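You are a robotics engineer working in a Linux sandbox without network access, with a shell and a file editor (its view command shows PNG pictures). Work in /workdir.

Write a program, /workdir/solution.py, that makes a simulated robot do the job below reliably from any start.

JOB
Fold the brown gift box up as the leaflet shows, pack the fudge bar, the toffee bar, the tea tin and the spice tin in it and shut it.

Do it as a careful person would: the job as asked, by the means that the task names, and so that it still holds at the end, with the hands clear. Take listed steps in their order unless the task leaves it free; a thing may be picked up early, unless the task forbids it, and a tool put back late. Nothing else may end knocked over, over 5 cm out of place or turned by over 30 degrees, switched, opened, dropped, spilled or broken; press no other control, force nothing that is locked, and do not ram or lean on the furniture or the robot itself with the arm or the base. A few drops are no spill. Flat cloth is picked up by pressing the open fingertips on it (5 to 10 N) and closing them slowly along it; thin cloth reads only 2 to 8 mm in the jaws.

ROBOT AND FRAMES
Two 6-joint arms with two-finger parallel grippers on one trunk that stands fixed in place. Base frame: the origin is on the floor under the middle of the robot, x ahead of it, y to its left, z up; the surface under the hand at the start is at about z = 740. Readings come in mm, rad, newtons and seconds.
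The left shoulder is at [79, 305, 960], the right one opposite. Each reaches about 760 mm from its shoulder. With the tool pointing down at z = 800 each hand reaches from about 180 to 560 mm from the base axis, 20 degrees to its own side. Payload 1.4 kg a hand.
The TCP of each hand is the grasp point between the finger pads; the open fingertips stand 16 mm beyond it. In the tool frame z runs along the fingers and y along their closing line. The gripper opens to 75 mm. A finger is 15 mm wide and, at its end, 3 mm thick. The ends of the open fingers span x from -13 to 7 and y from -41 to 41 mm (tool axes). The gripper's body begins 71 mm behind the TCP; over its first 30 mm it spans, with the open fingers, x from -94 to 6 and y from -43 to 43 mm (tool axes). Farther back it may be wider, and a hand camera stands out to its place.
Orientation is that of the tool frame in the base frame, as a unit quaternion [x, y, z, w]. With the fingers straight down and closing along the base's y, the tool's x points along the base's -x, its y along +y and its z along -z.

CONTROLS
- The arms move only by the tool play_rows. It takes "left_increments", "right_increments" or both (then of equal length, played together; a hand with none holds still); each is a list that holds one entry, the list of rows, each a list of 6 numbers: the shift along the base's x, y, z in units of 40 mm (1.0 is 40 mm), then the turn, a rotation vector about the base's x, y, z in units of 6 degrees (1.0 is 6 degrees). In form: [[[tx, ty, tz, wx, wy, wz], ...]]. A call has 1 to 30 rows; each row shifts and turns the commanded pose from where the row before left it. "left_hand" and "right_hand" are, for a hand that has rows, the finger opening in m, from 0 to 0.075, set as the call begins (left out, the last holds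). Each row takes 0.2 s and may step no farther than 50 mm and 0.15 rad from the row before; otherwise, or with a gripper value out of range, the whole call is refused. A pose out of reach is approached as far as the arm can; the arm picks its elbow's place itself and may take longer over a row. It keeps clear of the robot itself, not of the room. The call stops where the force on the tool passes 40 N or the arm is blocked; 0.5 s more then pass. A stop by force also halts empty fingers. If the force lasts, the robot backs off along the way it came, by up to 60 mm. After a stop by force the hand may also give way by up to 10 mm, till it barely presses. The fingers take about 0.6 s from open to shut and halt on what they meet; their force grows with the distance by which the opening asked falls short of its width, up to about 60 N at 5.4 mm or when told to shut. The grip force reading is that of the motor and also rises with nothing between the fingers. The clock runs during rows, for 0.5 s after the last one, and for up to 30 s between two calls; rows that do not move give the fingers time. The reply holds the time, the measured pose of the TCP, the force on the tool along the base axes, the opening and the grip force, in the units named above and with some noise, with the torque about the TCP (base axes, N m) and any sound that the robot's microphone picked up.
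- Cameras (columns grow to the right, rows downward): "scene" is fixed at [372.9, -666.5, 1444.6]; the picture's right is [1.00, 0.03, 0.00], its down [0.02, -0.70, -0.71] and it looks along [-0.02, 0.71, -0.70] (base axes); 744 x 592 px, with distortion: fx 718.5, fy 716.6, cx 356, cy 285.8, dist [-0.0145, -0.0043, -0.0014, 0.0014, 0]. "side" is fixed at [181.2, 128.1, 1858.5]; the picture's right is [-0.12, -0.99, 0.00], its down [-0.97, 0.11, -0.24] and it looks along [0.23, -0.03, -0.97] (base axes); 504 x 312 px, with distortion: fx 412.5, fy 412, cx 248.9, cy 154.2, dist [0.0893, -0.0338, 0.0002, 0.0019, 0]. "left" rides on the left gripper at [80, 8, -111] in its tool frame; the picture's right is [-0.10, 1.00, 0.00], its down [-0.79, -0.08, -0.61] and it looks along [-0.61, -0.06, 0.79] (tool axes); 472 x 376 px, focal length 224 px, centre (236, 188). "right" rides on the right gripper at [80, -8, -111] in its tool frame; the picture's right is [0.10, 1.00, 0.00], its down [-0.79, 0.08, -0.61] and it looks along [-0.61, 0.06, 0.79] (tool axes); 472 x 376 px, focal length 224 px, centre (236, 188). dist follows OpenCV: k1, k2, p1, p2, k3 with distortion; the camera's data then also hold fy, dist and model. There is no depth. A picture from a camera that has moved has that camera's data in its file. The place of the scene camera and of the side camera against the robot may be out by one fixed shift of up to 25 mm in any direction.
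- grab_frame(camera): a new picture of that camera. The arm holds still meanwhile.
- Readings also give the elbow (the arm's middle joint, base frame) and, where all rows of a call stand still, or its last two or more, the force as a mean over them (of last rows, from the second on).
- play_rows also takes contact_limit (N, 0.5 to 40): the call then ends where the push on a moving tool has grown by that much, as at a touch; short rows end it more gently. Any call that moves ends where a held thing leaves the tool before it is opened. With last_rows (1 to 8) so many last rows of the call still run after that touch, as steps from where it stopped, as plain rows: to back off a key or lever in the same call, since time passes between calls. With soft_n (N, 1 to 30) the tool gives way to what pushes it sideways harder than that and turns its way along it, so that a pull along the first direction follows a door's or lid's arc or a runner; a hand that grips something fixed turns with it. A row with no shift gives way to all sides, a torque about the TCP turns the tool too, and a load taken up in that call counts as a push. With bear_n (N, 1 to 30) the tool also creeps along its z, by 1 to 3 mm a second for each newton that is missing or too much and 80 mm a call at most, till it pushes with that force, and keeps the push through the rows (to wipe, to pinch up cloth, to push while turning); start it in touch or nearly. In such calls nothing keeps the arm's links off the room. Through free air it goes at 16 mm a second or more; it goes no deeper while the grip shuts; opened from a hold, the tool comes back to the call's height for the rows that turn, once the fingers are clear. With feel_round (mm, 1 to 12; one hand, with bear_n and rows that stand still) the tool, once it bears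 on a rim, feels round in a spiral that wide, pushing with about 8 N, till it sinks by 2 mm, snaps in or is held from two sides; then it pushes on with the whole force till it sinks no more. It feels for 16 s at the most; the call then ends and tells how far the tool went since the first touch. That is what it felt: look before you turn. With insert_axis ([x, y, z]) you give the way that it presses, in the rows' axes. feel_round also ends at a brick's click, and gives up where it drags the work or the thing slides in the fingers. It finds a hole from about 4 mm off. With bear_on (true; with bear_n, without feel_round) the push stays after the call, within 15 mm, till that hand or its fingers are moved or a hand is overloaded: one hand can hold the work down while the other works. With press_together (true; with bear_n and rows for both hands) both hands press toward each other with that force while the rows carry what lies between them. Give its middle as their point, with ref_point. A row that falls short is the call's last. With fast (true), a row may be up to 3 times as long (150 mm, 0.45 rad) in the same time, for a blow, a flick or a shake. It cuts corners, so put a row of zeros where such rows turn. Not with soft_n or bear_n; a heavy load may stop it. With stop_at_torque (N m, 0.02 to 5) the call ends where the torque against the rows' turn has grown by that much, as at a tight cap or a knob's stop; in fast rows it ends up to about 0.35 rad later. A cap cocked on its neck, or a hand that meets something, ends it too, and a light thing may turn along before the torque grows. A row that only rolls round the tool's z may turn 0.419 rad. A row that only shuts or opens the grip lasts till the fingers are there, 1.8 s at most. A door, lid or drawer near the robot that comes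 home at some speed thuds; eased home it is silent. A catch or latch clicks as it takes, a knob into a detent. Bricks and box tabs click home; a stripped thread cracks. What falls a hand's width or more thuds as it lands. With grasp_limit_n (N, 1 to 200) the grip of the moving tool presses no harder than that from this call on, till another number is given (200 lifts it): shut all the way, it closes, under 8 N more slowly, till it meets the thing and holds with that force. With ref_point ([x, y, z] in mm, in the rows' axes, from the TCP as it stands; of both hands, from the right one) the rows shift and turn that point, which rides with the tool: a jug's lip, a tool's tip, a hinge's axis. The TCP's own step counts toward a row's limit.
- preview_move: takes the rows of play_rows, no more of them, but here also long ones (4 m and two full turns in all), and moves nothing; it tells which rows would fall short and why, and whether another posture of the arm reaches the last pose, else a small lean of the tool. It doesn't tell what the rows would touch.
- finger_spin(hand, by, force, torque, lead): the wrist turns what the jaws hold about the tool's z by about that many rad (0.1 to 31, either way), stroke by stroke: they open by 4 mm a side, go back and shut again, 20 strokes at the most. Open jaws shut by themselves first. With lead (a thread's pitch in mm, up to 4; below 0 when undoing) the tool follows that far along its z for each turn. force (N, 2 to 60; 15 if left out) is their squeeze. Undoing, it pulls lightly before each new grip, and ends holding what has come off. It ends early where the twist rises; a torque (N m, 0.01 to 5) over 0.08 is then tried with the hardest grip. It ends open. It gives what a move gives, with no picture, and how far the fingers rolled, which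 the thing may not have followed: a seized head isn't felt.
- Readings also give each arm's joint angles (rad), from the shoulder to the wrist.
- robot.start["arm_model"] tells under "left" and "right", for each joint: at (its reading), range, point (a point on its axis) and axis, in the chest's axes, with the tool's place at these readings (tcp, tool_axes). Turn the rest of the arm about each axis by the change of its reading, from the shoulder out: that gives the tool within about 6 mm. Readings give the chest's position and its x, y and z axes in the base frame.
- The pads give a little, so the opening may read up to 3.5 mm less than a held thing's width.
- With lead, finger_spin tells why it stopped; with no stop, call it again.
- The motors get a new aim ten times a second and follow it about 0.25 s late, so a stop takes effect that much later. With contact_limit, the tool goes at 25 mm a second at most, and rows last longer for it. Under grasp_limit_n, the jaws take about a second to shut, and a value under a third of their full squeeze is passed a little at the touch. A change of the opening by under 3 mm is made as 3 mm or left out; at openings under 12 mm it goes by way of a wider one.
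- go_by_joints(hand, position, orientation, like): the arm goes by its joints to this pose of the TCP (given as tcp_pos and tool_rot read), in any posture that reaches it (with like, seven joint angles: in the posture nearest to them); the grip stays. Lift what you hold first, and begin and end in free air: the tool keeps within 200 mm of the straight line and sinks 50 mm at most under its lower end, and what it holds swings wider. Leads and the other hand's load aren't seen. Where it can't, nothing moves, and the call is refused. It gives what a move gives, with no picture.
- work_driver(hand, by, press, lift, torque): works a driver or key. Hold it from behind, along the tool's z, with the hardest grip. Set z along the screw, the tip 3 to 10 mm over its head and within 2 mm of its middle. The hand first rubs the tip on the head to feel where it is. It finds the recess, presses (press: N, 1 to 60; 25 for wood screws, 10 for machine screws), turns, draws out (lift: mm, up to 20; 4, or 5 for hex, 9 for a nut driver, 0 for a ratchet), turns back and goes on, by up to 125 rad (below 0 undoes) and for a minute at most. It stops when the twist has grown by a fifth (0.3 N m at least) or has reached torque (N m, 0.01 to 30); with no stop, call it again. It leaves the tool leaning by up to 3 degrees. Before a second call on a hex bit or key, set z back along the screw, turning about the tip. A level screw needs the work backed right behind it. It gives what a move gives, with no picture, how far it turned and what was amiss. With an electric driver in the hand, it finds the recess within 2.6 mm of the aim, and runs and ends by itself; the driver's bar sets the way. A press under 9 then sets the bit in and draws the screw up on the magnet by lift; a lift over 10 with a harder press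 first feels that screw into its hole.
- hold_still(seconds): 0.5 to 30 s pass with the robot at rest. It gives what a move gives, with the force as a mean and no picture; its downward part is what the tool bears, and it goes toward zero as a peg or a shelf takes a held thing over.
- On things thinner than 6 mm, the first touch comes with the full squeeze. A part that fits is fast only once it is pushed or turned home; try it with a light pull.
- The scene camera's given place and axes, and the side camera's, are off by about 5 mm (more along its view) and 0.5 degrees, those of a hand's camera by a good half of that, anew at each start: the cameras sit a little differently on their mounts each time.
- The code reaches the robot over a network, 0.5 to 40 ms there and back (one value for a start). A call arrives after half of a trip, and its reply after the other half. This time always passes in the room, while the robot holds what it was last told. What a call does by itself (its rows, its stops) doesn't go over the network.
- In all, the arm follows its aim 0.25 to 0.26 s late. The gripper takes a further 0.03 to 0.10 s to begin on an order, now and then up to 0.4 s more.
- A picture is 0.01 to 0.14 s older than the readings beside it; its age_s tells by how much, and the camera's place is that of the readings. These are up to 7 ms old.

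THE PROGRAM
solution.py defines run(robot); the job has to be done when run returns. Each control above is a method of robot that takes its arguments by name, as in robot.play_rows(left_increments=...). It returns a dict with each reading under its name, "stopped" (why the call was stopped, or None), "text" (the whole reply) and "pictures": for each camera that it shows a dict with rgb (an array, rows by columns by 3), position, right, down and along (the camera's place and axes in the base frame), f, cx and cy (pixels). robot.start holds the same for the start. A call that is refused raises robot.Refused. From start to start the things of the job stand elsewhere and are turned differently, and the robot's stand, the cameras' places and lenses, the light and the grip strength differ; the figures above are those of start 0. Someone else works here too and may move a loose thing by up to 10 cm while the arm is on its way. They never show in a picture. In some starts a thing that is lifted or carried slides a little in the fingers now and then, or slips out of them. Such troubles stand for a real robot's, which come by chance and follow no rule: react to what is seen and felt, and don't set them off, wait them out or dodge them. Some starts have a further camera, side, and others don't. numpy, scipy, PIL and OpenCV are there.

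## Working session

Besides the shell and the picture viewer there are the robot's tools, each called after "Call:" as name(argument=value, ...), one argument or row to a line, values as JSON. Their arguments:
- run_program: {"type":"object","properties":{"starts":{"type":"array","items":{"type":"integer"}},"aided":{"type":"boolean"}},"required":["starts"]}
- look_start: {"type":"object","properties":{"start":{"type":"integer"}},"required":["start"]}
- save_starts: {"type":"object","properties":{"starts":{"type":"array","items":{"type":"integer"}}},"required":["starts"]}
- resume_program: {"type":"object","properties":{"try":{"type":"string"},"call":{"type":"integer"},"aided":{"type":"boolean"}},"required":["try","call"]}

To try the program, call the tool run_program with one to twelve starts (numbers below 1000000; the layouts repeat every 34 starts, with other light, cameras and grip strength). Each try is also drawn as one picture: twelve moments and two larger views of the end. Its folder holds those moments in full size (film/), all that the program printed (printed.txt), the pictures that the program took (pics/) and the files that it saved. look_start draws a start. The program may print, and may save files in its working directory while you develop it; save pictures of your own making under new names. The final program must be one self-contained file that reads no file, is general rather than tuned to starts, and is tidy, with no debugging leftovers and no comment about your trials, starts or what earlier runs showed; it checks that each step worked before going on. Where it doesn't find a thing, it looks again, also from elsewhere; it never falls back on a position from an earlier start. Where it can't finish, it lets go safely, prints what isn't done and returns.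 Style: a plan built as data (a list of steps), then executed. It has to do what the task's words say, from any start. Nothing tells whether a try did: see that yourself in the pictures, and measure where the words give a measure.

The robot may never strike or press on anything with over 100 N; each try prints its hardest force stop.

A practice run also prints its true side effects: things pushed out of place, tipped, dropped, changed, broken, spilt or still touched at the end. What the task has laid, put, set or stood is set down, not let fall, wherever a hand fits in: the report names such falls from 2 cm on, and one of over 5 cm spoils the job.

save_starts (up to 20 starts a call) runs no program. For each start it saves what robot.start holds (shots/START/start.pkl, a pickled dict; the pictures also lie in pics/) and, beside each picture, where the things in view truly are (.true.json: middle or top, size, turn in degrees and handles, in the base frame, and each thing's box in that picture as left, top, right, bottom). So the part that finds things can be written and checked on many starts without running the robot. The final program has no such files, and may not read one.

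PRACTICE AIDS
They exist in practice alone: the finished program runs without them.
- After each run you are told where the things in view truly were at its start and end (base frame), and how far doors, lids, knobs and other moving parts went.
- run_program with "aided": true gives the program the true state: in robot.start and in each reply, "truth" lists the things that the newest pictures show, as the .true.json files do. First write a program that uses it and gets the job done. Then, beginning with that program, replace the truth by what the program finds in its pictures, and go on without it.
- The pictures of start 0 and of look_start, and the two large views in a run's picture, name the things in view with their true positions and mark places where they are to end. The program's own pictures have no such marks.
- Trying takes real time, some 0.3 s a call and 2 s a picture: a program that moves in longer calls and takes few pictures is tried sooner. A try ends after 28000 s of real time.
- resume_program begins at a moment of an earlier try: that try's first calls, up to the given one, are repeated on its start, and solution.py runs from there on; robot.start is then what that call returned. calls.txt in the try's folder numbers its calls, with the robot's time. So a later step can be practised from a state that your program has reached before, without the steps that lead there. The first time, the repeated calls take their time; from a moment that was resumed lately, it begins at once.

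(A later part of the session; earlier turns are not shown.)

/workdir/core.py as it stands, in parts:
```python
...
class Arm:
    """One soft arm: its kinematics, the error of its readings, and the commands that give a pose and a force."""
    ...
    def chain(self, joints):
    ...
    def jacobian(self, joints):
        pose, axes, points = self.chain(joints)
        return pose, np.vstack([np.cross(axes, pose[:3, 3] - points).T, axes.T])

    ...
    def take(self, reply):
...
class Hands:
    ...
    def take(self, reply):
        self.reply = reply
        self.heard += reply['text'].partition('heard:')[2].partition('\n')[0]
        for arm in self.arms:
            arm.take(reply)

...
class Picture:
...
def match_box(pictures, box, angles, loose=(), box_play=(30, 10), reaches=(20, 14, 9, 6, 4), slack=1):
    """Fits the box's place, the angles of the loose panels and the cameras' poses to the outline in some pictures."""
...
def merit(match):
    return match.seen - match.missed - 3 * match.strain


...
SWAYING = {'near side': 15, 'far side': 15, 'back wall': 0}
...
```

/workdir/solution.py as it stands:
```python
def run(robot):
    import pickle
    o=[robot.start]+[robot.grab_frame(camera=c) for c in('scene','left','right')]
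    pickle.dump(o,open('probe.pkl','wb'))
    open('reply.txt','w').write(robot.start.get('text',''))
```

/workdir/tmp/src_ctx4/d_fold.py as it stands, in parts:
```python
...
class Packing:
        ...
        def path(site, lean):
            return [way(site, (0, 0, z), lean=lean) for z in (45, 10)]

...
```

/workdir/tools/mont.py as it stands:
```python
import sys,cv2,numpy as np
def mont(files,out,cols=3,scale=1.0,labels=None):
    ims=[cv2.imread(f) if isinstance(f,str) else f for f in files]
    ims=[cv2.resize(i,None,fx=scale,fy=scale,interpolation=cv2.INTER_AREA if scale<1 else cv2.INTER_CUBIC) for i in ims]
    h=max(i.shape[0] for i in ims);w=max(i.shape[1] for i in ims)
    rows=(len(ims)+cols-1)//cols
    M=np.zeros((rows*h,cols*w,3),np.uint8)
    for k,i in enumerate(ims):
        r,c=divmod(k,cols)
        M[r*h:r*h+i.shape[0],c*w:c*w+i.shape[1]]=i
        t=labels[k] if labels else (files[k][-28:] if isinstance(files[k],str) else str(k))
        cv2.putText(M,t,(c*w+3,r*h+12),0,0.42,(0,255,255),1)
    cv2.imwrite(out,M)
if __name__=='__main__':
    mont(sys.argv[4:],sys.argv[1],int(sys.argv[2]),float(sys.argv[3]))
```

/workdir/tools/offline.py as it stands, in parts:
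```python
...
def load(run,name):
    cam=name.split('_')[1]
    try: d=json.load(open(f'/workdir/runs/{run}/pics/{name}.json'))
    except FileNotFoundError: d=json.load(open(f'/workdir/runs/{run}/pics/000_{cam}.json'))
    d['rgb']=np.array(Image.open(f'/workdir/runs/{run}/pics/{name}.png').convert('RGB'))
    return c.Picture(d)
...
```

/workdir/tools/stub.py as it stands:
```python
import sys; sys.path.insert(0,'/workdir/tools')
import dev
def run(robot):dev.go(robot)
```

View /tmp/m.png

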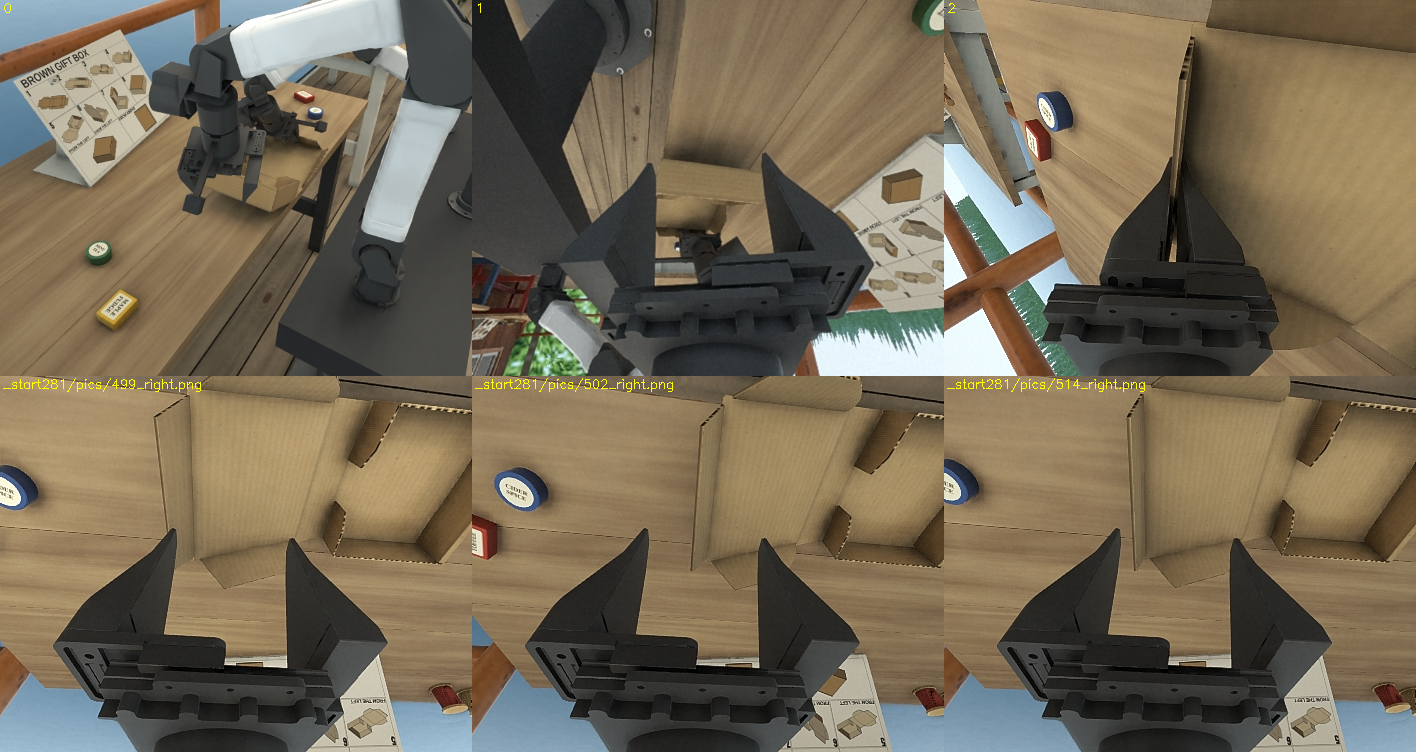

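Call:
resume_program(
  try="085_start281",
  call=477,
  aided=true,
)

```text
start 281: the program ran to its end; ended at 703 s after 3 calls; force stops 1, the hardest at 40 N; side effects: giftbox flap is still touched; picture: runs/087_start281/film.png
truly, at the start (base frame, mm): brown gift box middle [439.0, 117.0, 741.0], turned 164.0 degrees; fudge bar middle [443.0, 497.0, 751.0], turned 90.0 degrees; brown gift box inside top [438.0, 115.0, 743.0], turned 164.0 degrees; toffee bar middle [547.0, -190.0, 751.0], turned -177.0 degrees; tea tin middle [572.0, 417.0, 751.0], turned 175.0 degrees; spice tin middle [453.0, -269.0, 751.0], turned 86.0 degrees; brown gift box right side middle [333.0, 148.0, 741.0], turned to -0.0 degrees (shut 90.0, open 0.0); brown gift box right front ear middle [363.0, 249.0, 741.0], turned to -0.0 degrees (shut 90.0, open 0.0); brown gift box right back ear middle [304.0, 48.0, 741.0], turned to 0.0 degrees (shut 90.0, open 0.0); brown gift box front wall middle [468.0, 218.0, 741.0], turned to -0.0 degrees (shut 90.0, open 0.0); brown gift box back wall middle [409.0, 16.0, 741.0], turned to -0.0 degrees (shut 90.0, open 0.0); brown gift box wall top middle [476.0, 245.0, 741.0], turned to -0.0 degrees (shut 90.0, open 0.0); brown gift box lid flap middle [355.0, -170.0, 741.0], turned to 0.0 degrees (shut 90.0, open 0.0); brown gift box right lid wing middle [285.0, -54.0, 741.0], turned to 0.0 degrees (shut 90.0, open 0.0); brown gift box inner wall middle [484.0, 273.0, 741.0], turned to -0.0 degrees (shut 90.0, open 0.0); brown gift box lid middle [381.0, -79.0, 741.0], turned to -0.0 degrees (shut 90.0, open 0.0)
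truly, at the end (base frame, mm): brown gift box middle [380.0, 92.0, 775.0], turned -179.0 degrees; fudge bar middle [443.0, 497.0, 751.0], turned 90.0 degrees; brown gift box inside top [380.0, 89.0, 775.0], turned -179.0 degrees; toffee bar middle [509.0, -501.0, 751.0], turned 157.0 degrees; tea tin middle [572.0, 417.0, 751.0], turned 175.0 degrees; spice tin middle [428.0, -402.0, 751.0], turned 68.0 degrees; brown gift box lid flap middle [383.0, -180.0, 764.0], turned to 88.4 degrees (shut 90.0, open 0.0); brown gift box lid middle [382.0, -105.0, 743.0], turned to 0.0 degrees (shut 90.0, open 0.0); brown gift box right lid wing middle [293.0, -109.0, 760.0], turned to 60.8 degrees (shut 90.0, open 0.0); brown gift box left lid wing middle [471.0, -107.0, 760.0], turned to 61.1 degrees (shut 90.0, open 0.0); brown gift box back wall middle [381.0, -6.0, 742.0], turned to 25.3 degrees (shut 90.0, open 0.0); brown gift box right back ear middle [326.0, 9.0, 765.0], turned to 84.6 degrees (shut 90.0, open 0.0); brown gift box left back ear middle [437.0, 11.0, 766.0], turned to 87.1 degrees (shut 90.0, open 0.0); brown gift box front wall middle [379.0, 153.0, 831.0], turned to 89.4 degrees (shut 90.0, open 0.0); brown gift box wall top middle [380.0, 139.0, 853.0], turned to 89.2 degrees (shut 90.0, open 0.0); brown gift box inner wall middle [380.0, 146.0, 828.0], turned to 90.0 degrees (shut 90.0, open 0.0)
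truly, parts that move: brown gift box right side turns from 90 (shut) to 0 (open) degrees: -0 at the start, -0 to 161 on the way, 90.1 at the end; brown gift box right front ear turns from 90 (shut) to 0 (open) degrees: -0 at the start, -78.1 to 169.8 on the way, 89.6 at the end; brown gift box right back ear turns from 90 (shut) to 0 (open) degrees: 0 at the start, -78 to 167.8 on the way, 84.6 at the end; brown gift box front wall turns from 90 (shut) to 0 (open) degrees: -0 at the start, -0 to 90.5 on the way, 89.4 at the end; brown gift box back wall turns from 90 (shut) to 0 (open) degrees: -0 at the start, -1.6 to 87.5 on the way, 25.3 at the end; brown gift box wall top turns from 90 (shut) to 0 (open) degrees: -0 at the start, -0 to 97.5 on the way, 89.2 at the end; brown gift box lid flap turns from 90 (shut) to 0 (open) degrees: 0 at the start, 0 to 88.4 on the way, 88.4 at the end; brown gift box right lid wing turns from 90 (shut) to 0 (open) degrees: 0 at the start, 0 to 119.7 on the way, 60.8 at the end
```

```bash
cd /workdir && cat src/a_base.py; grep -v "^left\|chest" runs/087_start281/reply.txt
```

```text
"""Folds the gift box, packs the four sweets into it and shuts it. Lengths are in mm, angles in degrees."""
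from collections import namedtuple
from contextlib import suppress
from itertools import product

import cv2
import numpy as np
from scipy.ndimage import gaussian_filter1d, map_coordinates, maximum_filter1d
from scipy.optimize import least_squares
from scipy.spatial.transform import Rotation

TABLE = 740.0
CARD = 2.7
UP = np.array([0.0, 0.0, 1.0])


class Trouble(Exception):
    """A step did not go as planned."""


def require(condition, complaint):
    if not condition:
        raise Trouble(complaint)


# ---------------------------------------------------------------- geometry

def sin(angle):
    return np.sin(np.radians(angle))


def cos(angle):
    return np.cos(np.radians(angle))


def norm(vector):
    return np.linalg.norm(vector, axis=-1)


def unit(vector):
    vector = np.asarray(vector, float)
    return vector / (norm(vector)[..., None] + 1e-12)


def heading(vector):
    return np.degrees(np.arctan2(vector[1], vector[0]))


def turn(axis, angle):
    return Rotation.from_rotvec(unit(axis) * np.radians(angle)).as_matrix()


def frame(rotation=np.eye(3), origin=(0, 0, 0)):
    matrix = np.eye(4)
    matrix[:3, :3], matrix[:3, 3] = rotation, origin
    return matrix


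def on_table(x, y, yaw):
    return frame(turn(UP, yaw), (x, y, TABLE))


def twist(values):
    return frame(Rotation.from_rotvec(np.radians(values[3:])).as_matrix(), values[:3])


def nudged(pose, values):
    """A pose slid along the table and turned on the spot."""
    return frame(turn(UP, values[2]) @ pose[:3, :3], pose[:3, 3] + (*values[:2], 0))


def inverse(matrix):
    return frame(matrix[:3, :3].T, -matrix[:3, :3].T @ matrix[:3, 3])


def place(matrix, points):
    return np.asarray(points, float) @ matrix[:3, :3].T + matrix[:3, 3]


def place_each(matrices, points):
    return np.einsum('nij,nj->ni', matrices[:, :3, :3], points) + matrices[:, :3, 3]


def gap(first, second):
    """The shift and the rotation vector (rad) that lead from one pose to another."""
    return second[:3, 3] - first[:3, 3], Rotation.from_matrix(second[:3, :3] @ first[:3, :3].T).as_rotvec()


def between(first, second, share):
    shift, spin = gap(first, second)
    return frame(Rotation.from_rotvec(spin * share).as_matrix() @ first[:3, :3], first[:3, 3] + shift * share)


# ---------------------------------------------------------------- arms

TIP = np.array([-1.0, 0.0, 16.0])
JOINTS = [0, 1, 3, 4, 5, 6]
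STIFFNESS = np.array([80.0, 85.0, 85.0, 15.0, 11.0, 11.0]) * 1000      # N mm / rad
FRICTION_LAG = np.radians([0.35, 0.75, 0.55, 0.5, 0.5, 0.4])
BACKLASH = np.radians([0.11, 0, 0, 0, 0, 0])
SAG = np.radians([0.06, 0.06, 0.09, 0.6, 0.4, 0.4]) / 1000                  # rad / N mm
STRAIGHTEST_ELBOW = np.radians(20)
BASE_LEAN = (-0.15, -0.65)
ERROR_SPREAD = np.r_[0.6, 0.8, 0.8, 2.5, 1.5, 2.5, [0.4] * 2, [2.0] * 3, [2.5] * 3, [0.25] * 3]
LINK_WEIGHTS = 9.81 * np.array([1.2, 1.0, 0.45, 0.4, 0.7])

Way = namedtuple('Way', 'pose wrench', defaults=[np.zeros(6)])


def way(site, point, tilt=0, lean=0, shift=0, force=(0, 0, 0), force_shift=0):
    """A pose of the fingertips, and the force they are to give, in a site's axes.

    The jaws close along the site's x and the camera stands toward its y. A tilt points the fingers toward x,
    a lean brings the wrist toward y. The middle of the jaws lies by shift beside the point, the force by force_shift.
    """
    axes = site[:3, :3]
    z = axes @ (cos(lean) * sin(tilt), -sin(lean), -cos(lean) * cos(tilt))
    x = axes @ (sin(lean) * sin(tilt), cos(lean), -sin(lean) * cos(tilt))
    across = axes @ (cos(tilt), 0, sin(tilt))
    rotation = np.stack([x, np.cross(z, x), z], 1)
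    push = axes @ np.asarray(force, float)
    lever = rotation @ TIP + across * (force_shift - shift)
    return Way(frame(rotation, place(site, point) + across * shift - rotation @ TIP), np.r_[push, np.cross(lever, push)])


def camera_pose(data):
    return frame(Rotation.from_matrix(np.stack([data['right'], data['down'], data['along']], 1)).as_matrix(), data['position'])


class Arm:
    """One soft arm: its kinematics, the error of its readings, and the commands that give a pose and a force."""

    def __init__(self, name, start):
        model, chest = start['arm_model'][name], np.array(start['chest position'])
        self.name, self.side = name, 1 if name == 'left' else -1
        self.zero = np.array(model['at'])[JOINTS]
        self.limits = np.array(model['range'])[JOINTS].T
        self.limits[0, 2] = STRAIGHTEST_ELBOW
        self.points = np.array(model['point'])[JOINTS] + chest
        self.axes = unit(np.array(model['axis'])[JOINTS])
        self.tool = frame(Rotation.from_matrix(np.array(model['tool_axes']).T).as_matrix(), model['tcp'] + chest)
        self.base = np.array([*self.points[0, :2], TABLE])
        self.ahead = self.solve(way(on_table(410, 280 * self.side, 90), (0, 0, 60)).pose)
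        self.bias, self.sense, self.sent = np.zeros(6), np.zeros(6), None
        self.assume(np.zeros(len(ERROR_SPREAD)))
        self.take(start)
        self.restart()
        self.camera = inverse(self.read) @ camera_pose(start['pictures'][name])

    def assume(self, errors):
        """Sets the joints' offsets, the lean of the base, the miss of the tool when it is straight ahead, and the camera's seat."""
        offsets, lean, miss, mount = np.split(errors * ERROR_SPREAD, (6, 8, 11))
        self.offsets, self.mount, self.stand = np.radians(offsets), twist(mount), twist([0, 0, 0, *lean + BASE_LEAN, 0])
        self.stand[:3, 3] = gap(self.true_pose(self.ahead), self.chain(self.ahead)[0])[0] + miss

    def chain(self, joints):
        matrix, axes, points = np.eye(4), [], []
        turns = Rotation.from_rotvec(self.axes * (joints - self.zero)[:, None]).as_matrix()
        for axis, point, rotation in zip(self.axes, self.points, turns):
            axes.append(matrix[:3, :3] @ axis)
            points.append(place(matrix, point))
            matrix = matrix @ frame(rotation, point - rotation @ point)
        return matrix @ self.tool, np.array(axes), np.array(points)

    def jacobian(self, joints):
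        pose, axes, points = self.chain(joints)
        return pose, np.vstack([np.cross(axes, pose[:3, 3] - points).T, axes.T])

    def solve(self, pose, joints=None):
        """The joint angles that give a pose, regardless of their limits, or None."""
        if joints is None:
            joints = np.array([-self.side * np.radians(heading(pose[:3, 3] - self.base)), 0.6, 1.4, 0.8, 1.57, 0.0])
        weights = np.array([1, 1, 1, 200, 200, 200.0])
        for _ in range(30):
            reached, jacobian = self.jacobian(joints)
            error = np.concatenate(gap(reached, pose)) * weights
            if norm(error) < 0.02:
                break
            jacobian = jacobian * weights[:, None]
            step = np.linalg.solve(jacobian.T @ jacobian + 20 * np.eye(6), jacobian.T @ error)
            joints = joints + step * min(1, 0.4 / abs(step).max())
        return (joints + np.pi) % (2 * np.pi) - np.pi if norm(error) < 0.5 else None

    def flex(self, joints):
        """How far the links stand off their motors."""
        pose, axes, points = self.chain(joints)
        centres = np.array([*(points[1:4] + points[2:5]) / 2, points[5], place(pose, (-35, 0, -85))])
        levers = [LINK_WEIGHTS[max(j - 1, 0):] @ (centres[max(j - 1, 0):] - points[j]) for j in range(6)]
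        return self.offsets - SAG * np.cross(axes, levers)[:, 2]

    def true_pose(self, joints, torques=0):
        return self.stand @ self.chain(joints + self.flex(joints) - SAG * torques)[0]

    def take(self, reply):
        self.read = frame(Rotation.from_quat(reply[self.name + '_tool_rot']).as_matrix(), reply[self.name + '_tcp_pos'])
        joints = np.array(reply[self.name + '_joint angles'])[JOINTS]
        exact = self.solve(self.read, joints)
        self.joints = (joints if exact is None else exact) - BACKLASH * self.sense
        self.width = reply[self.name + '_width']
        self.torques = np.zeros(6) if self.sent is None else STIFFNESS * (self.sent - self.joints)
        self.pose = self.true_pose(self.joints, self.torques)

    def restart(self):
        """Plans on from where the arm stands."""
        self.pose = self.true_pose(self.joints)
        self.goal, self.command, self.aim, self.sense = Way(self.pose), self.read, self.joints, np.zeros(6)

    def trim(self):
        """In free air: learns by how much the joints tend to fall short of their aim."""
        self.bias = self.bias + 0.2 * np.clip(self.aim - self.joints, -0.015, 0.015)

    def tip(self, site):
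        return place(inverse(site) @ self.pose, TIP)

    def posture(self, goal, near=None):
        """The motor angles at a goal and how far beyond them they have to be sent; None if it is out of reach."""
        links = self.solve(inverse(self.stand) @ goal.pose, near)
        if links is None:
            return None
        torques = self.jacobian(links)[1].T @ goal.wrench
        return links - self.flex(links) + SAG * torques, torques / STIFFNESS

    def room(self, joints, opening=75):
        """The least margin of a posture: degrees to a joint limit, or half the mm to the robot's chest."""
        body = [(x, y, z) for x in (-94, 6) for y in (-43, 43) for z in (-62, -95)]
        body += [(x, sign * (opening / 2 + y), z) for x, y, z in ((0, 3, 16), (6, 26, -44), (-90, 26, -48)) for sign in (-1, 1)]
        balls = np.array([(*p, 0) for p in body] + [(-44, 0, -130, 32), (-44, 0, -190, 35), (80, 8 * self.side, -111, 25)])
        x, _, z = place(self.chain(joints)[0], balls[:, :3]).T
        chest = np.hypot(np.maximum(x - 150, 0), np.maximum(abs(z - 822) - 30, 0)) - balls[:, 3] - 15
        return min(np.degrees(np.minimum(joints - self.limits[0], self.limits[1] - joints)).min(), chest.min() / 2)

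    def margin(self, goals, opening=75):
        """The least margin along some goals; below zero if one is out of reach."""
        least, near = np.inf, None
        for goal in goals:
            posture = self.posture(goal, near)
            if posture is None:
                return -100
            near = posture[0]
            least = min(least, self.room(near, opening), self.room(near + posture[1], opening))
        return least

    def around(self, pose):
        """A pose and more and more distant stand-ins for it, toward and away from the arm's base."""
        inward = unit((self.base - pose[:3, 3]) * (1, 1, 0))
        return [Way(frame(origin=inward * back) @ pose) for back in sorted(range(200, -100, -10), key=abs)]

    def nearest(self, goal):
        """The goal nearest to one in free air that is within reach."""
        return next((each for each in self.around(goal.pose) if self.margin([each]) > 2.5), goal)

    def aloft(self, pose, height, near):
        """A posture over a pose, with the fingertips at least at a height over the table. The wrist may pitch."""
        for goal in self.around(frame(origin=UP * max(0, TABLE + height - place(pose, TIP)[2])) @ pose):
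            posture = self.posture(goal, near)
            if posture:
                joints = np.clip(posture[0], self.limits[0] + 0.06, self.limits[1] - 0.06)
                if (abs(joints - posture[0]) < (0.05, 0.05, 0.02, 0.6, 0.05, 0.2)).all() and self.room(joints) > 1:
                    return joints
        raise Trouble(f'the {self.name} hand cannot reach')

    def advance(self, goal):
        """The row that takes the arm on to a goal close by."""
        posture = self.posture(goal, self.aim)
        require(posture and (abs(posture[0] - np.clip(posture[0], *self.limits)) < 0.03).all(), f'the {self.name} hand cannot reach')
        joints, load = posture
        self.sense = np.clip(self.sense + (joints - self.aim) / np.radians(0.15), -1, 1)
        sent = np.clip(joints + load + self.sense * FRICTION_LAG + self.bias, self.limits[0] + 0.02, self.limits[1] - 0.02)
        command = self.chain(sent)[0]
        shift, spin = gap(self.command, command)
        self.goal, self.command, self.aim, self.sent = goal, command, joints, joints + load
        return np.r_[shift / 40, np.degrees(spin) / 6]


class Hands:
    """Plays paths on the robot."""

    def __init__(self, robot):
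        self.robot, self.reply, self.heard = robot, robot.start, ''
        self.arms = [Arm(name, robot.start) for name in ('left', 'right')]

    def take(self, reply):
        self.reply = reply
        self.heard += reply['text'].partition('heard:')[2].partition('\n')[0]
        for arm in self.arms:
            arm.take(reply)

    def move(self, arm, goals=(), grip=None, step=20, swing=5, rest=0, **options):
        """Goes through the goals in straight lines, by at most step mm and swing degrees a row."""
        before, rows = (arm.goal, arm.command, arm.aim, arm.sense), []
        try:
            for goal in [goals] if isinstance(goals, Way) else goals:
                last = arm.goal
                shift, spin = gap(last.pose, goal.pose)
                change = goal.wrench - last.wrench
                count = int(np.ceil(max(norm(shift) / step, np.degrees(norm(spin)) / swing, norm(change[:3]) / 9, 0.1) - 0.02))
                for share in np.arange(1, count + 1) / count:
                    row = arm.advance(Way(between(last.pose, goal.pose, share), last.wrench + change * share))
                    parts = int(max(norm(row[:3]) / 1.22, norm(row[3:]) / 1.4)) + 1
                    rows += [(row / parts).tolist()] * parts
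        except Trouble:
            arm.goal, arm.command, arm.aim, arm.sense = before
            raise
        rows += [[0.0] * 6] * max(rest, not rows)
        if grip is not None:
            options = {arm.name + '_hand': min(grip, 75) / 1000, 'grasp_limit_n': 200, **options}
        for first in range(0, len(rows), 30):
            self.take(self.robot.play_rows(**{arm.name + '_increments': [rows[first:first + 30]]}, **options))
            if self.reply['stopped'] or 'out of reach' in self.reply['text']:
                for each in self.arms:
                    self.recover(each)
                raise Trouble(f'the {arm.name} hand was held up')

    def recover(self, arm):
        """Makes the robot's commanded pose known again after a move that fell short."""
        here = arm.read
        try:
            self.take(self.robot.go_by_joints(hand=arm.name, position=here[:3, 3].tolist(),
                                              orientation=Rotation.from_matrix(here[:3, :3]).as_quat().tolist()))
        except self.robot.Refused:
            pass
        arm.restart()
        arm.command = here

    def travel(self, arm, goal, height=100, grip=None):
        """Rises to a height over the table, swings over by the joints and comes down to a goal in free air."""
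        ends = arm.aloft(arm.goal.pose, height, arm.aim), arm.aloft(goal.pose, height, None)
        if arm.goal.wrench.any():
            self.move(arm, Way(arm.goal.pose))
        count = int(abs(ends[1] - ends[0]).max() / 0.35) + 2
        path = [Way(arm.true_pose(joints)) if arm.room(joints) > 1 else arm.nearest(Way(arm.true_pose(joints)))
                for joints in np.linspace(*ends, count)]
        if grip is not None and abs(grip - arm.width) > 4 and arm.goal.pose[2, 3] < TABLE + 80:
            self.move(arm, path.pop(0), step=38, swing=7.5)
        self.move(arm, [*path, goal], grip=grip, step=38, swing=7.5)
        if arm.width < 1 or arm.width > 72:
            arm.trim()
time_s: 703.2
right_tcp_pos: [379.8, -180.7, 761.3]
right_tool_rot: [-0.003, 0.999, 0.016, -0.03]
right_contact_force: [-3.7, -1.9, 1.1]
right_mean force: [-3.99, -2.37, 1.38]
right_ft_torque: [0.12, -0.06, 0.01]
right_width: 2.1
right_grip_force: 49.5
right_joint angles: [0.297, 0.735, 0.0, 1.749, 0.705, 1.524, 0.29]
right_elbow: [248.0, -242.0, 1155.9]
right joints allow a turn about the tool's z of: [1.745, -2.443]
stops so far: 1, the hardest at 40 N
```

```bash
cd /workdir && python - <<'E'
import pickle,sys,cv2
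sys.path.insert(0,'tools')
from core import *
from mont import mont
s0=pickle.load(open('shots/0/start.pkl','rb'))
o=pickle.load(open('runs/086_start281/probe.pkl','rb'))
r=o[0]
a=Arm('right',s0);a.take(r)
J=a.jacobian(a.joints)[1]
print('tau',(J.T@np.r_[r['right_contact_force'],np.array(r['right_ft_torque'])*1000]/1000).round(2))
print('q',np.degrees(a.joints).round(1));print(np.degrees(a.limits).round(1))
print(a.chain(a.joints)[2].round())
print([l for l in r['text'].split('\n') if l.startswith('left')])
im=o[1]['pictures']['scene']['rgb'][...,::-1]
cv2.imwrite('/tmp/m.png',cv2.resize(im[100:360,300:600],None,fx=3,fy=3,interpolation=cv2.INTER_CUBIC))
import os;print(os.listdir('runs/086_start281/film'))
E
```

```text
tau [-0.22 -7.64 -2.5   1.54 -0.5  -0.57]
q [ 33.1  64.1  61.1  82.9 120.2  40.4]
[[-148.  -88.   20.  -88.    2. -118.]
 [ 173.  118.  175.   88.  178.  118.]]
[[  60. -300.  919.]
 [  77. -289.  960.]
 [ 275. -159. 1075.]
 [ 472.  -31.  983.]
 [ 472.  -31.  899.]
 [ 441.  -73.  891.]]
['left_tcp_pos: [331.7, 326.4, 944.8]', 'left_tool_rot: [0.577, 0.799, -0.102, 0.133]', 'left_contact_force: [1.8, -0.4, 0.5]', 'left_ft_torque: [0.04, 0.03, 0.03]', 'left_width: 74.8', 'left_grip_force: 0.0', 'left_joint angles: [-0.145, -0.005, 0.0, 1.951, 1.147, 1.237, -1.389]', 'left_elbow: [77.8, 303.1, 1224.1]']
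['07_321s.png', '06_229s.png', '03_101s.png', '09_492s.png', '02_74s.png', '00_0s.png', '01_27s.png', '08_398s.png', '05_184s.png', '10_680s.png', '11_709s.png', '04_131s.png']
```

View /tmp/m.png

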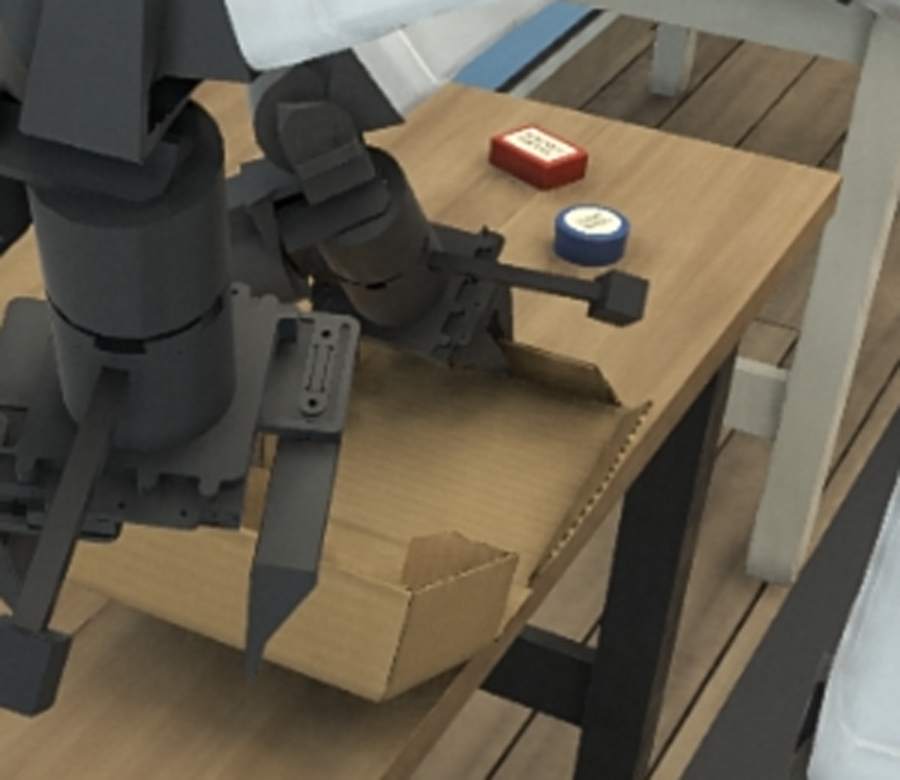

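```bash
cd /workdir && cp tools/stub.py solution.py; for r in runs/083_start* runs/077_start*; do echo -n "$r: "; grep -hE "pinch:[0-9]+ .* w[23] .*(flap|nw|fw):" $r/trace.txt | awk '{printf "%s %s | ", $4,$NF}'; echo; done
cat > tmp/rock1.py <<'E'
import pickle,sys,glob
sys.path[:0]=['/workdir','/workdir/tools']
from core import *
from multiprocessing import Pool
def pic(e):
    p=Picture(e['data']);p.pose,p.play=e['pose'],e['play'];return p
def one(r):
    L=pickle.load(open(r+'/log.pkl','rb'))['log'];o=[]
    for a,b in zip(L,L[1:]):
        if 'guesses' in b and b['angles']['back wall'] and not b['angles']['lid']:
            A=b['angles'];sw=[p for p,l in SWAYING.items() if l<abs(A[p])!=90];P=[pic(a),pic(b)]
            m=[merit(match_box(P,b['box'],{**A,'floor':t},sw)) for t in(0,90)]
            o.append('%s%d/%d'%('R' if b['truth']['brown gift box']['tilt']>10 else '',*m))
    return r[-3:]+' '+' '.join(o)
print('\n'.join(Pool(6).map(one,sorted(glob.glob('/workdir/runs/%s_start*'%sys.argv[1])))))
E
OMP_NUM_THREADS=1 python tmp/rock1.py 083; cat src/e_pack.py | sed -n 1,60p
```

```text
runs/083_start148: e13,1,18 nw:87 | e-3,1,23 fw:89 | e-3,7,9 flap:88 | 
runs/083_start149: e4,1,5 nw:89 | e-5,0,21 fw:89 | e-1,-4,11 flap:89 | 
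runs/083_start150: e10,1,13 nw:87 | e-4,0,19 fw:88 | e-2,5,7 flap:89 | 
runs/083_start151: e10,-3,12 nw:88 | e-13,1,27 fw:87 | e0,-6,11 flap:88 | 
runs/083_start152: e15,-2,20 nw:87 | e-10,1,12 fw:87 | e-1,-1,8 flap:89 | 
runs/083_start153: e7,1,10 nw:88 | e-11,-3,14 fw:87 | e0,3,8 flap:89 | 
runs/077_start241: e22,3,27 nw:84 | e8,-2,0 nw:88 | e-17,-3,29 fw:86 | e1,18,28 flap:85 | 
runs/077_start242: e21,3,25 nw:85 | e5,-1,1 nw:88 | e-21,-3,29 fw:85 | e-1,18,27 flap:85 | e-2,6,1 flap:88 | 
runs/077_start246: e19,-2,28 nw:85 | e6,0,1 nw:88 | e-21,4,28 fw:85 | e1,-14,27 flap:86 | 
runs/077_start264: e17,-3,7 nw:83 | e5,0,0 nw:86 | e-16,5,27 fw:86 | e-2,-19,29 flap:84 | e-4,-4,1 flap:88 | 
148 261/-281 402/-299 295/-328 242/-62 237/-97 268/-80 229/-82 335/-5 204/-11 265/-72 252/-93 297/-110 252/-77 309/-105 325/-118 334/-113 R-232/102 R-276/145 367/-57 166/-107 284/-164 336/-98 392/-206
149 158/-153 225/-102 158/-116 230/-51 160/-72 300/-152 246/-154 189/-177 156/-201 323/-156 294/-113 232/-205 218/-177 187/-41 158/-143 261/-155 198/-128 220/-187 177/-110 230/-81 336/-148 R-206/148 R-91/72 445/41 137/3 163/-99 186/-36 169/-49
150 412/-246 454/-307 426/-218 453/21 271/-234 469/60 428/37 317/-224 330/29 313/-147 267/-216 300/5 178/-193 318/-163 365/-56 445/-30 R-194/32 R28/217 505/-139 292/-168 334/-64 359/-108 363/10 478/-208
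151 335/-330 410/-309 371/-333 425/-213 328/-279 418/-253 423/-219 363/-219 428/-217 419/-219 430/47 444/-231 275/-204 392/-178 340/-365 345/43 214/51 337/-262 369/-237 325/-224 395/-361 R-139/222 R-282/263 375/-16 227/-289 291/-449 333/-68 369/-268
152 181/-254 216/-209 213/-240 299/-208 278/-154 388/-174 367/-133 329/-128 383/-197 276/-105 309/-152 309/-147 260/-181 212/-187 234/-175 302/-50 348/-187 R-161/265 R-112/235 402/-43 157/-201 191/-196 249/-141 233/-207 305/-162
153 382/-322 416/-255 380/-316 355/-304 307/-197 331/-123 292/-198 308/-148 276/-126 264/-169 269/-143 295/-110 224/-106 326/-180 307/-152 331/-129 R-154/89 R-180/232 345/-94 181/-125 366/142 353/97 318/-140


# ---------------------------------------------------------------- packing

Grip = namedtuple('Grip', 'arm spin lean')
SLOTS = {(False, 'front'): (-34, -25), (True, 'front'): (37, -30), (False, 'lid'): (37, 33), (True, 'lid'): (-34, 38)}
FLAP_LINE = -68
FREE_SPOT = np.array([430, 400])


def fits_box(name, spin, lean):
    """Whether a sweet that is gripped this way can be set down between the walls."""
    return 0 <= lean <= 20 and (SWEETS[name].round or spin % 180 == 0)


def brushes(pose, points):
    """Whether the open hand in a pose would touch one of some points."""
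    x, y, z = place(inverse(pose), points).T
    height = TIP[2] - z
    fingers = (height > -3) & (x < 12) & (x > -14 - height) & (abs(y) < 48 + height / 8)
    return (fingers & (x > -100) | (np.hypot(x - 80, z + 111) < 35) & (abs(y) < 40)).any()


class Packing:
    """Moves the sweets."""

    def obstacles(self, but):
        """Points on the raised edges of the box and on the sweets."""
        rim = self.rim()
        tops = [place(site, corners_of(SWEETS[name])[1::2]) for name, site in self.sweets.items() if name != but]
        return np.vstack([rim[rim[:, 2] > TABLE + 8], *[(top[:, None] * 2 + top).reshape(-1, 3) / 3 for top in tops]])

    def choose_grip(self, name, site):
        """The handiest grip on a sweet at a site that is clear of the other things, if there is one; best with some reach to spare."""
        points, options = self.obstacles(name), []
        for arm, spin, lean in product(self.hands.arms, range(0, 360, 15 if SWEETS[name].round else 90), range(-30, 51, 10)):
            toward = arm.base - site[:3, 3]
            twisted = abs((heading(site[:, 1]) + spin - heading(toward) + 180) % 360 - 180)
            if twisted < 125 and norm(toward) < 530 + 5 * abs(lean):
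                awkward = 200 * (not fits_box(name, spin, lean)) + 30 * (not fits_box(name, spin, 0))
                options.append((norm(toward) / 8 + abs(lean - 10) + twisted / 8 + awkward, Grip(arm, spin, lean)))
        for spare, (_, grip) in product((12, 0), sorted(options, key=lambda option: option[0])):
            farther = frame(origin=spare * unit(site[:3, 3] - grip.arm.base)) @ site
            path = [self.over(site, grip, 35), self.over(site, grip, 10), self.over(farther, grip, 35)]
            if not brushes(path[1].pose, points) and grip.arm.margin(path) > 4:
                return grip
        return None

    def rake(self, name):
        """Pushes a sweet some way with the shut fingertips, as nearly toward the free side of the table as they can."""
        spot, points = self.sweets[name][:3, 3], self.obstacles(name)
        arm = self.hands.arms[int(spot[1] < 0)]
        outward, free = spot - arm.base, unit((*FREE_SPOT * (1, arm.side), TABLE) - spot)
        for slant, tilt in product(sorted(range(-40, 41, 10), key=abs), range(0, 66, 13)):
            toward = turn(UP, slant) @ free
            sense = 1 if np.cross(outward, toward)[2] > 0 else -1
            path = [way(on_table(*(spot + toward * far)[:2], heading(sense * outward)), UP * height, sense * tilt)
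                    for far, height in ((-50, 45), (-50, 10), (25, 10), (15, 45))]
            if norm((points - spot + toward * 50)[:, :2]).min() > 20 and arm.margin(path, 0) > 1:
                self.park(self.other(arm))
```

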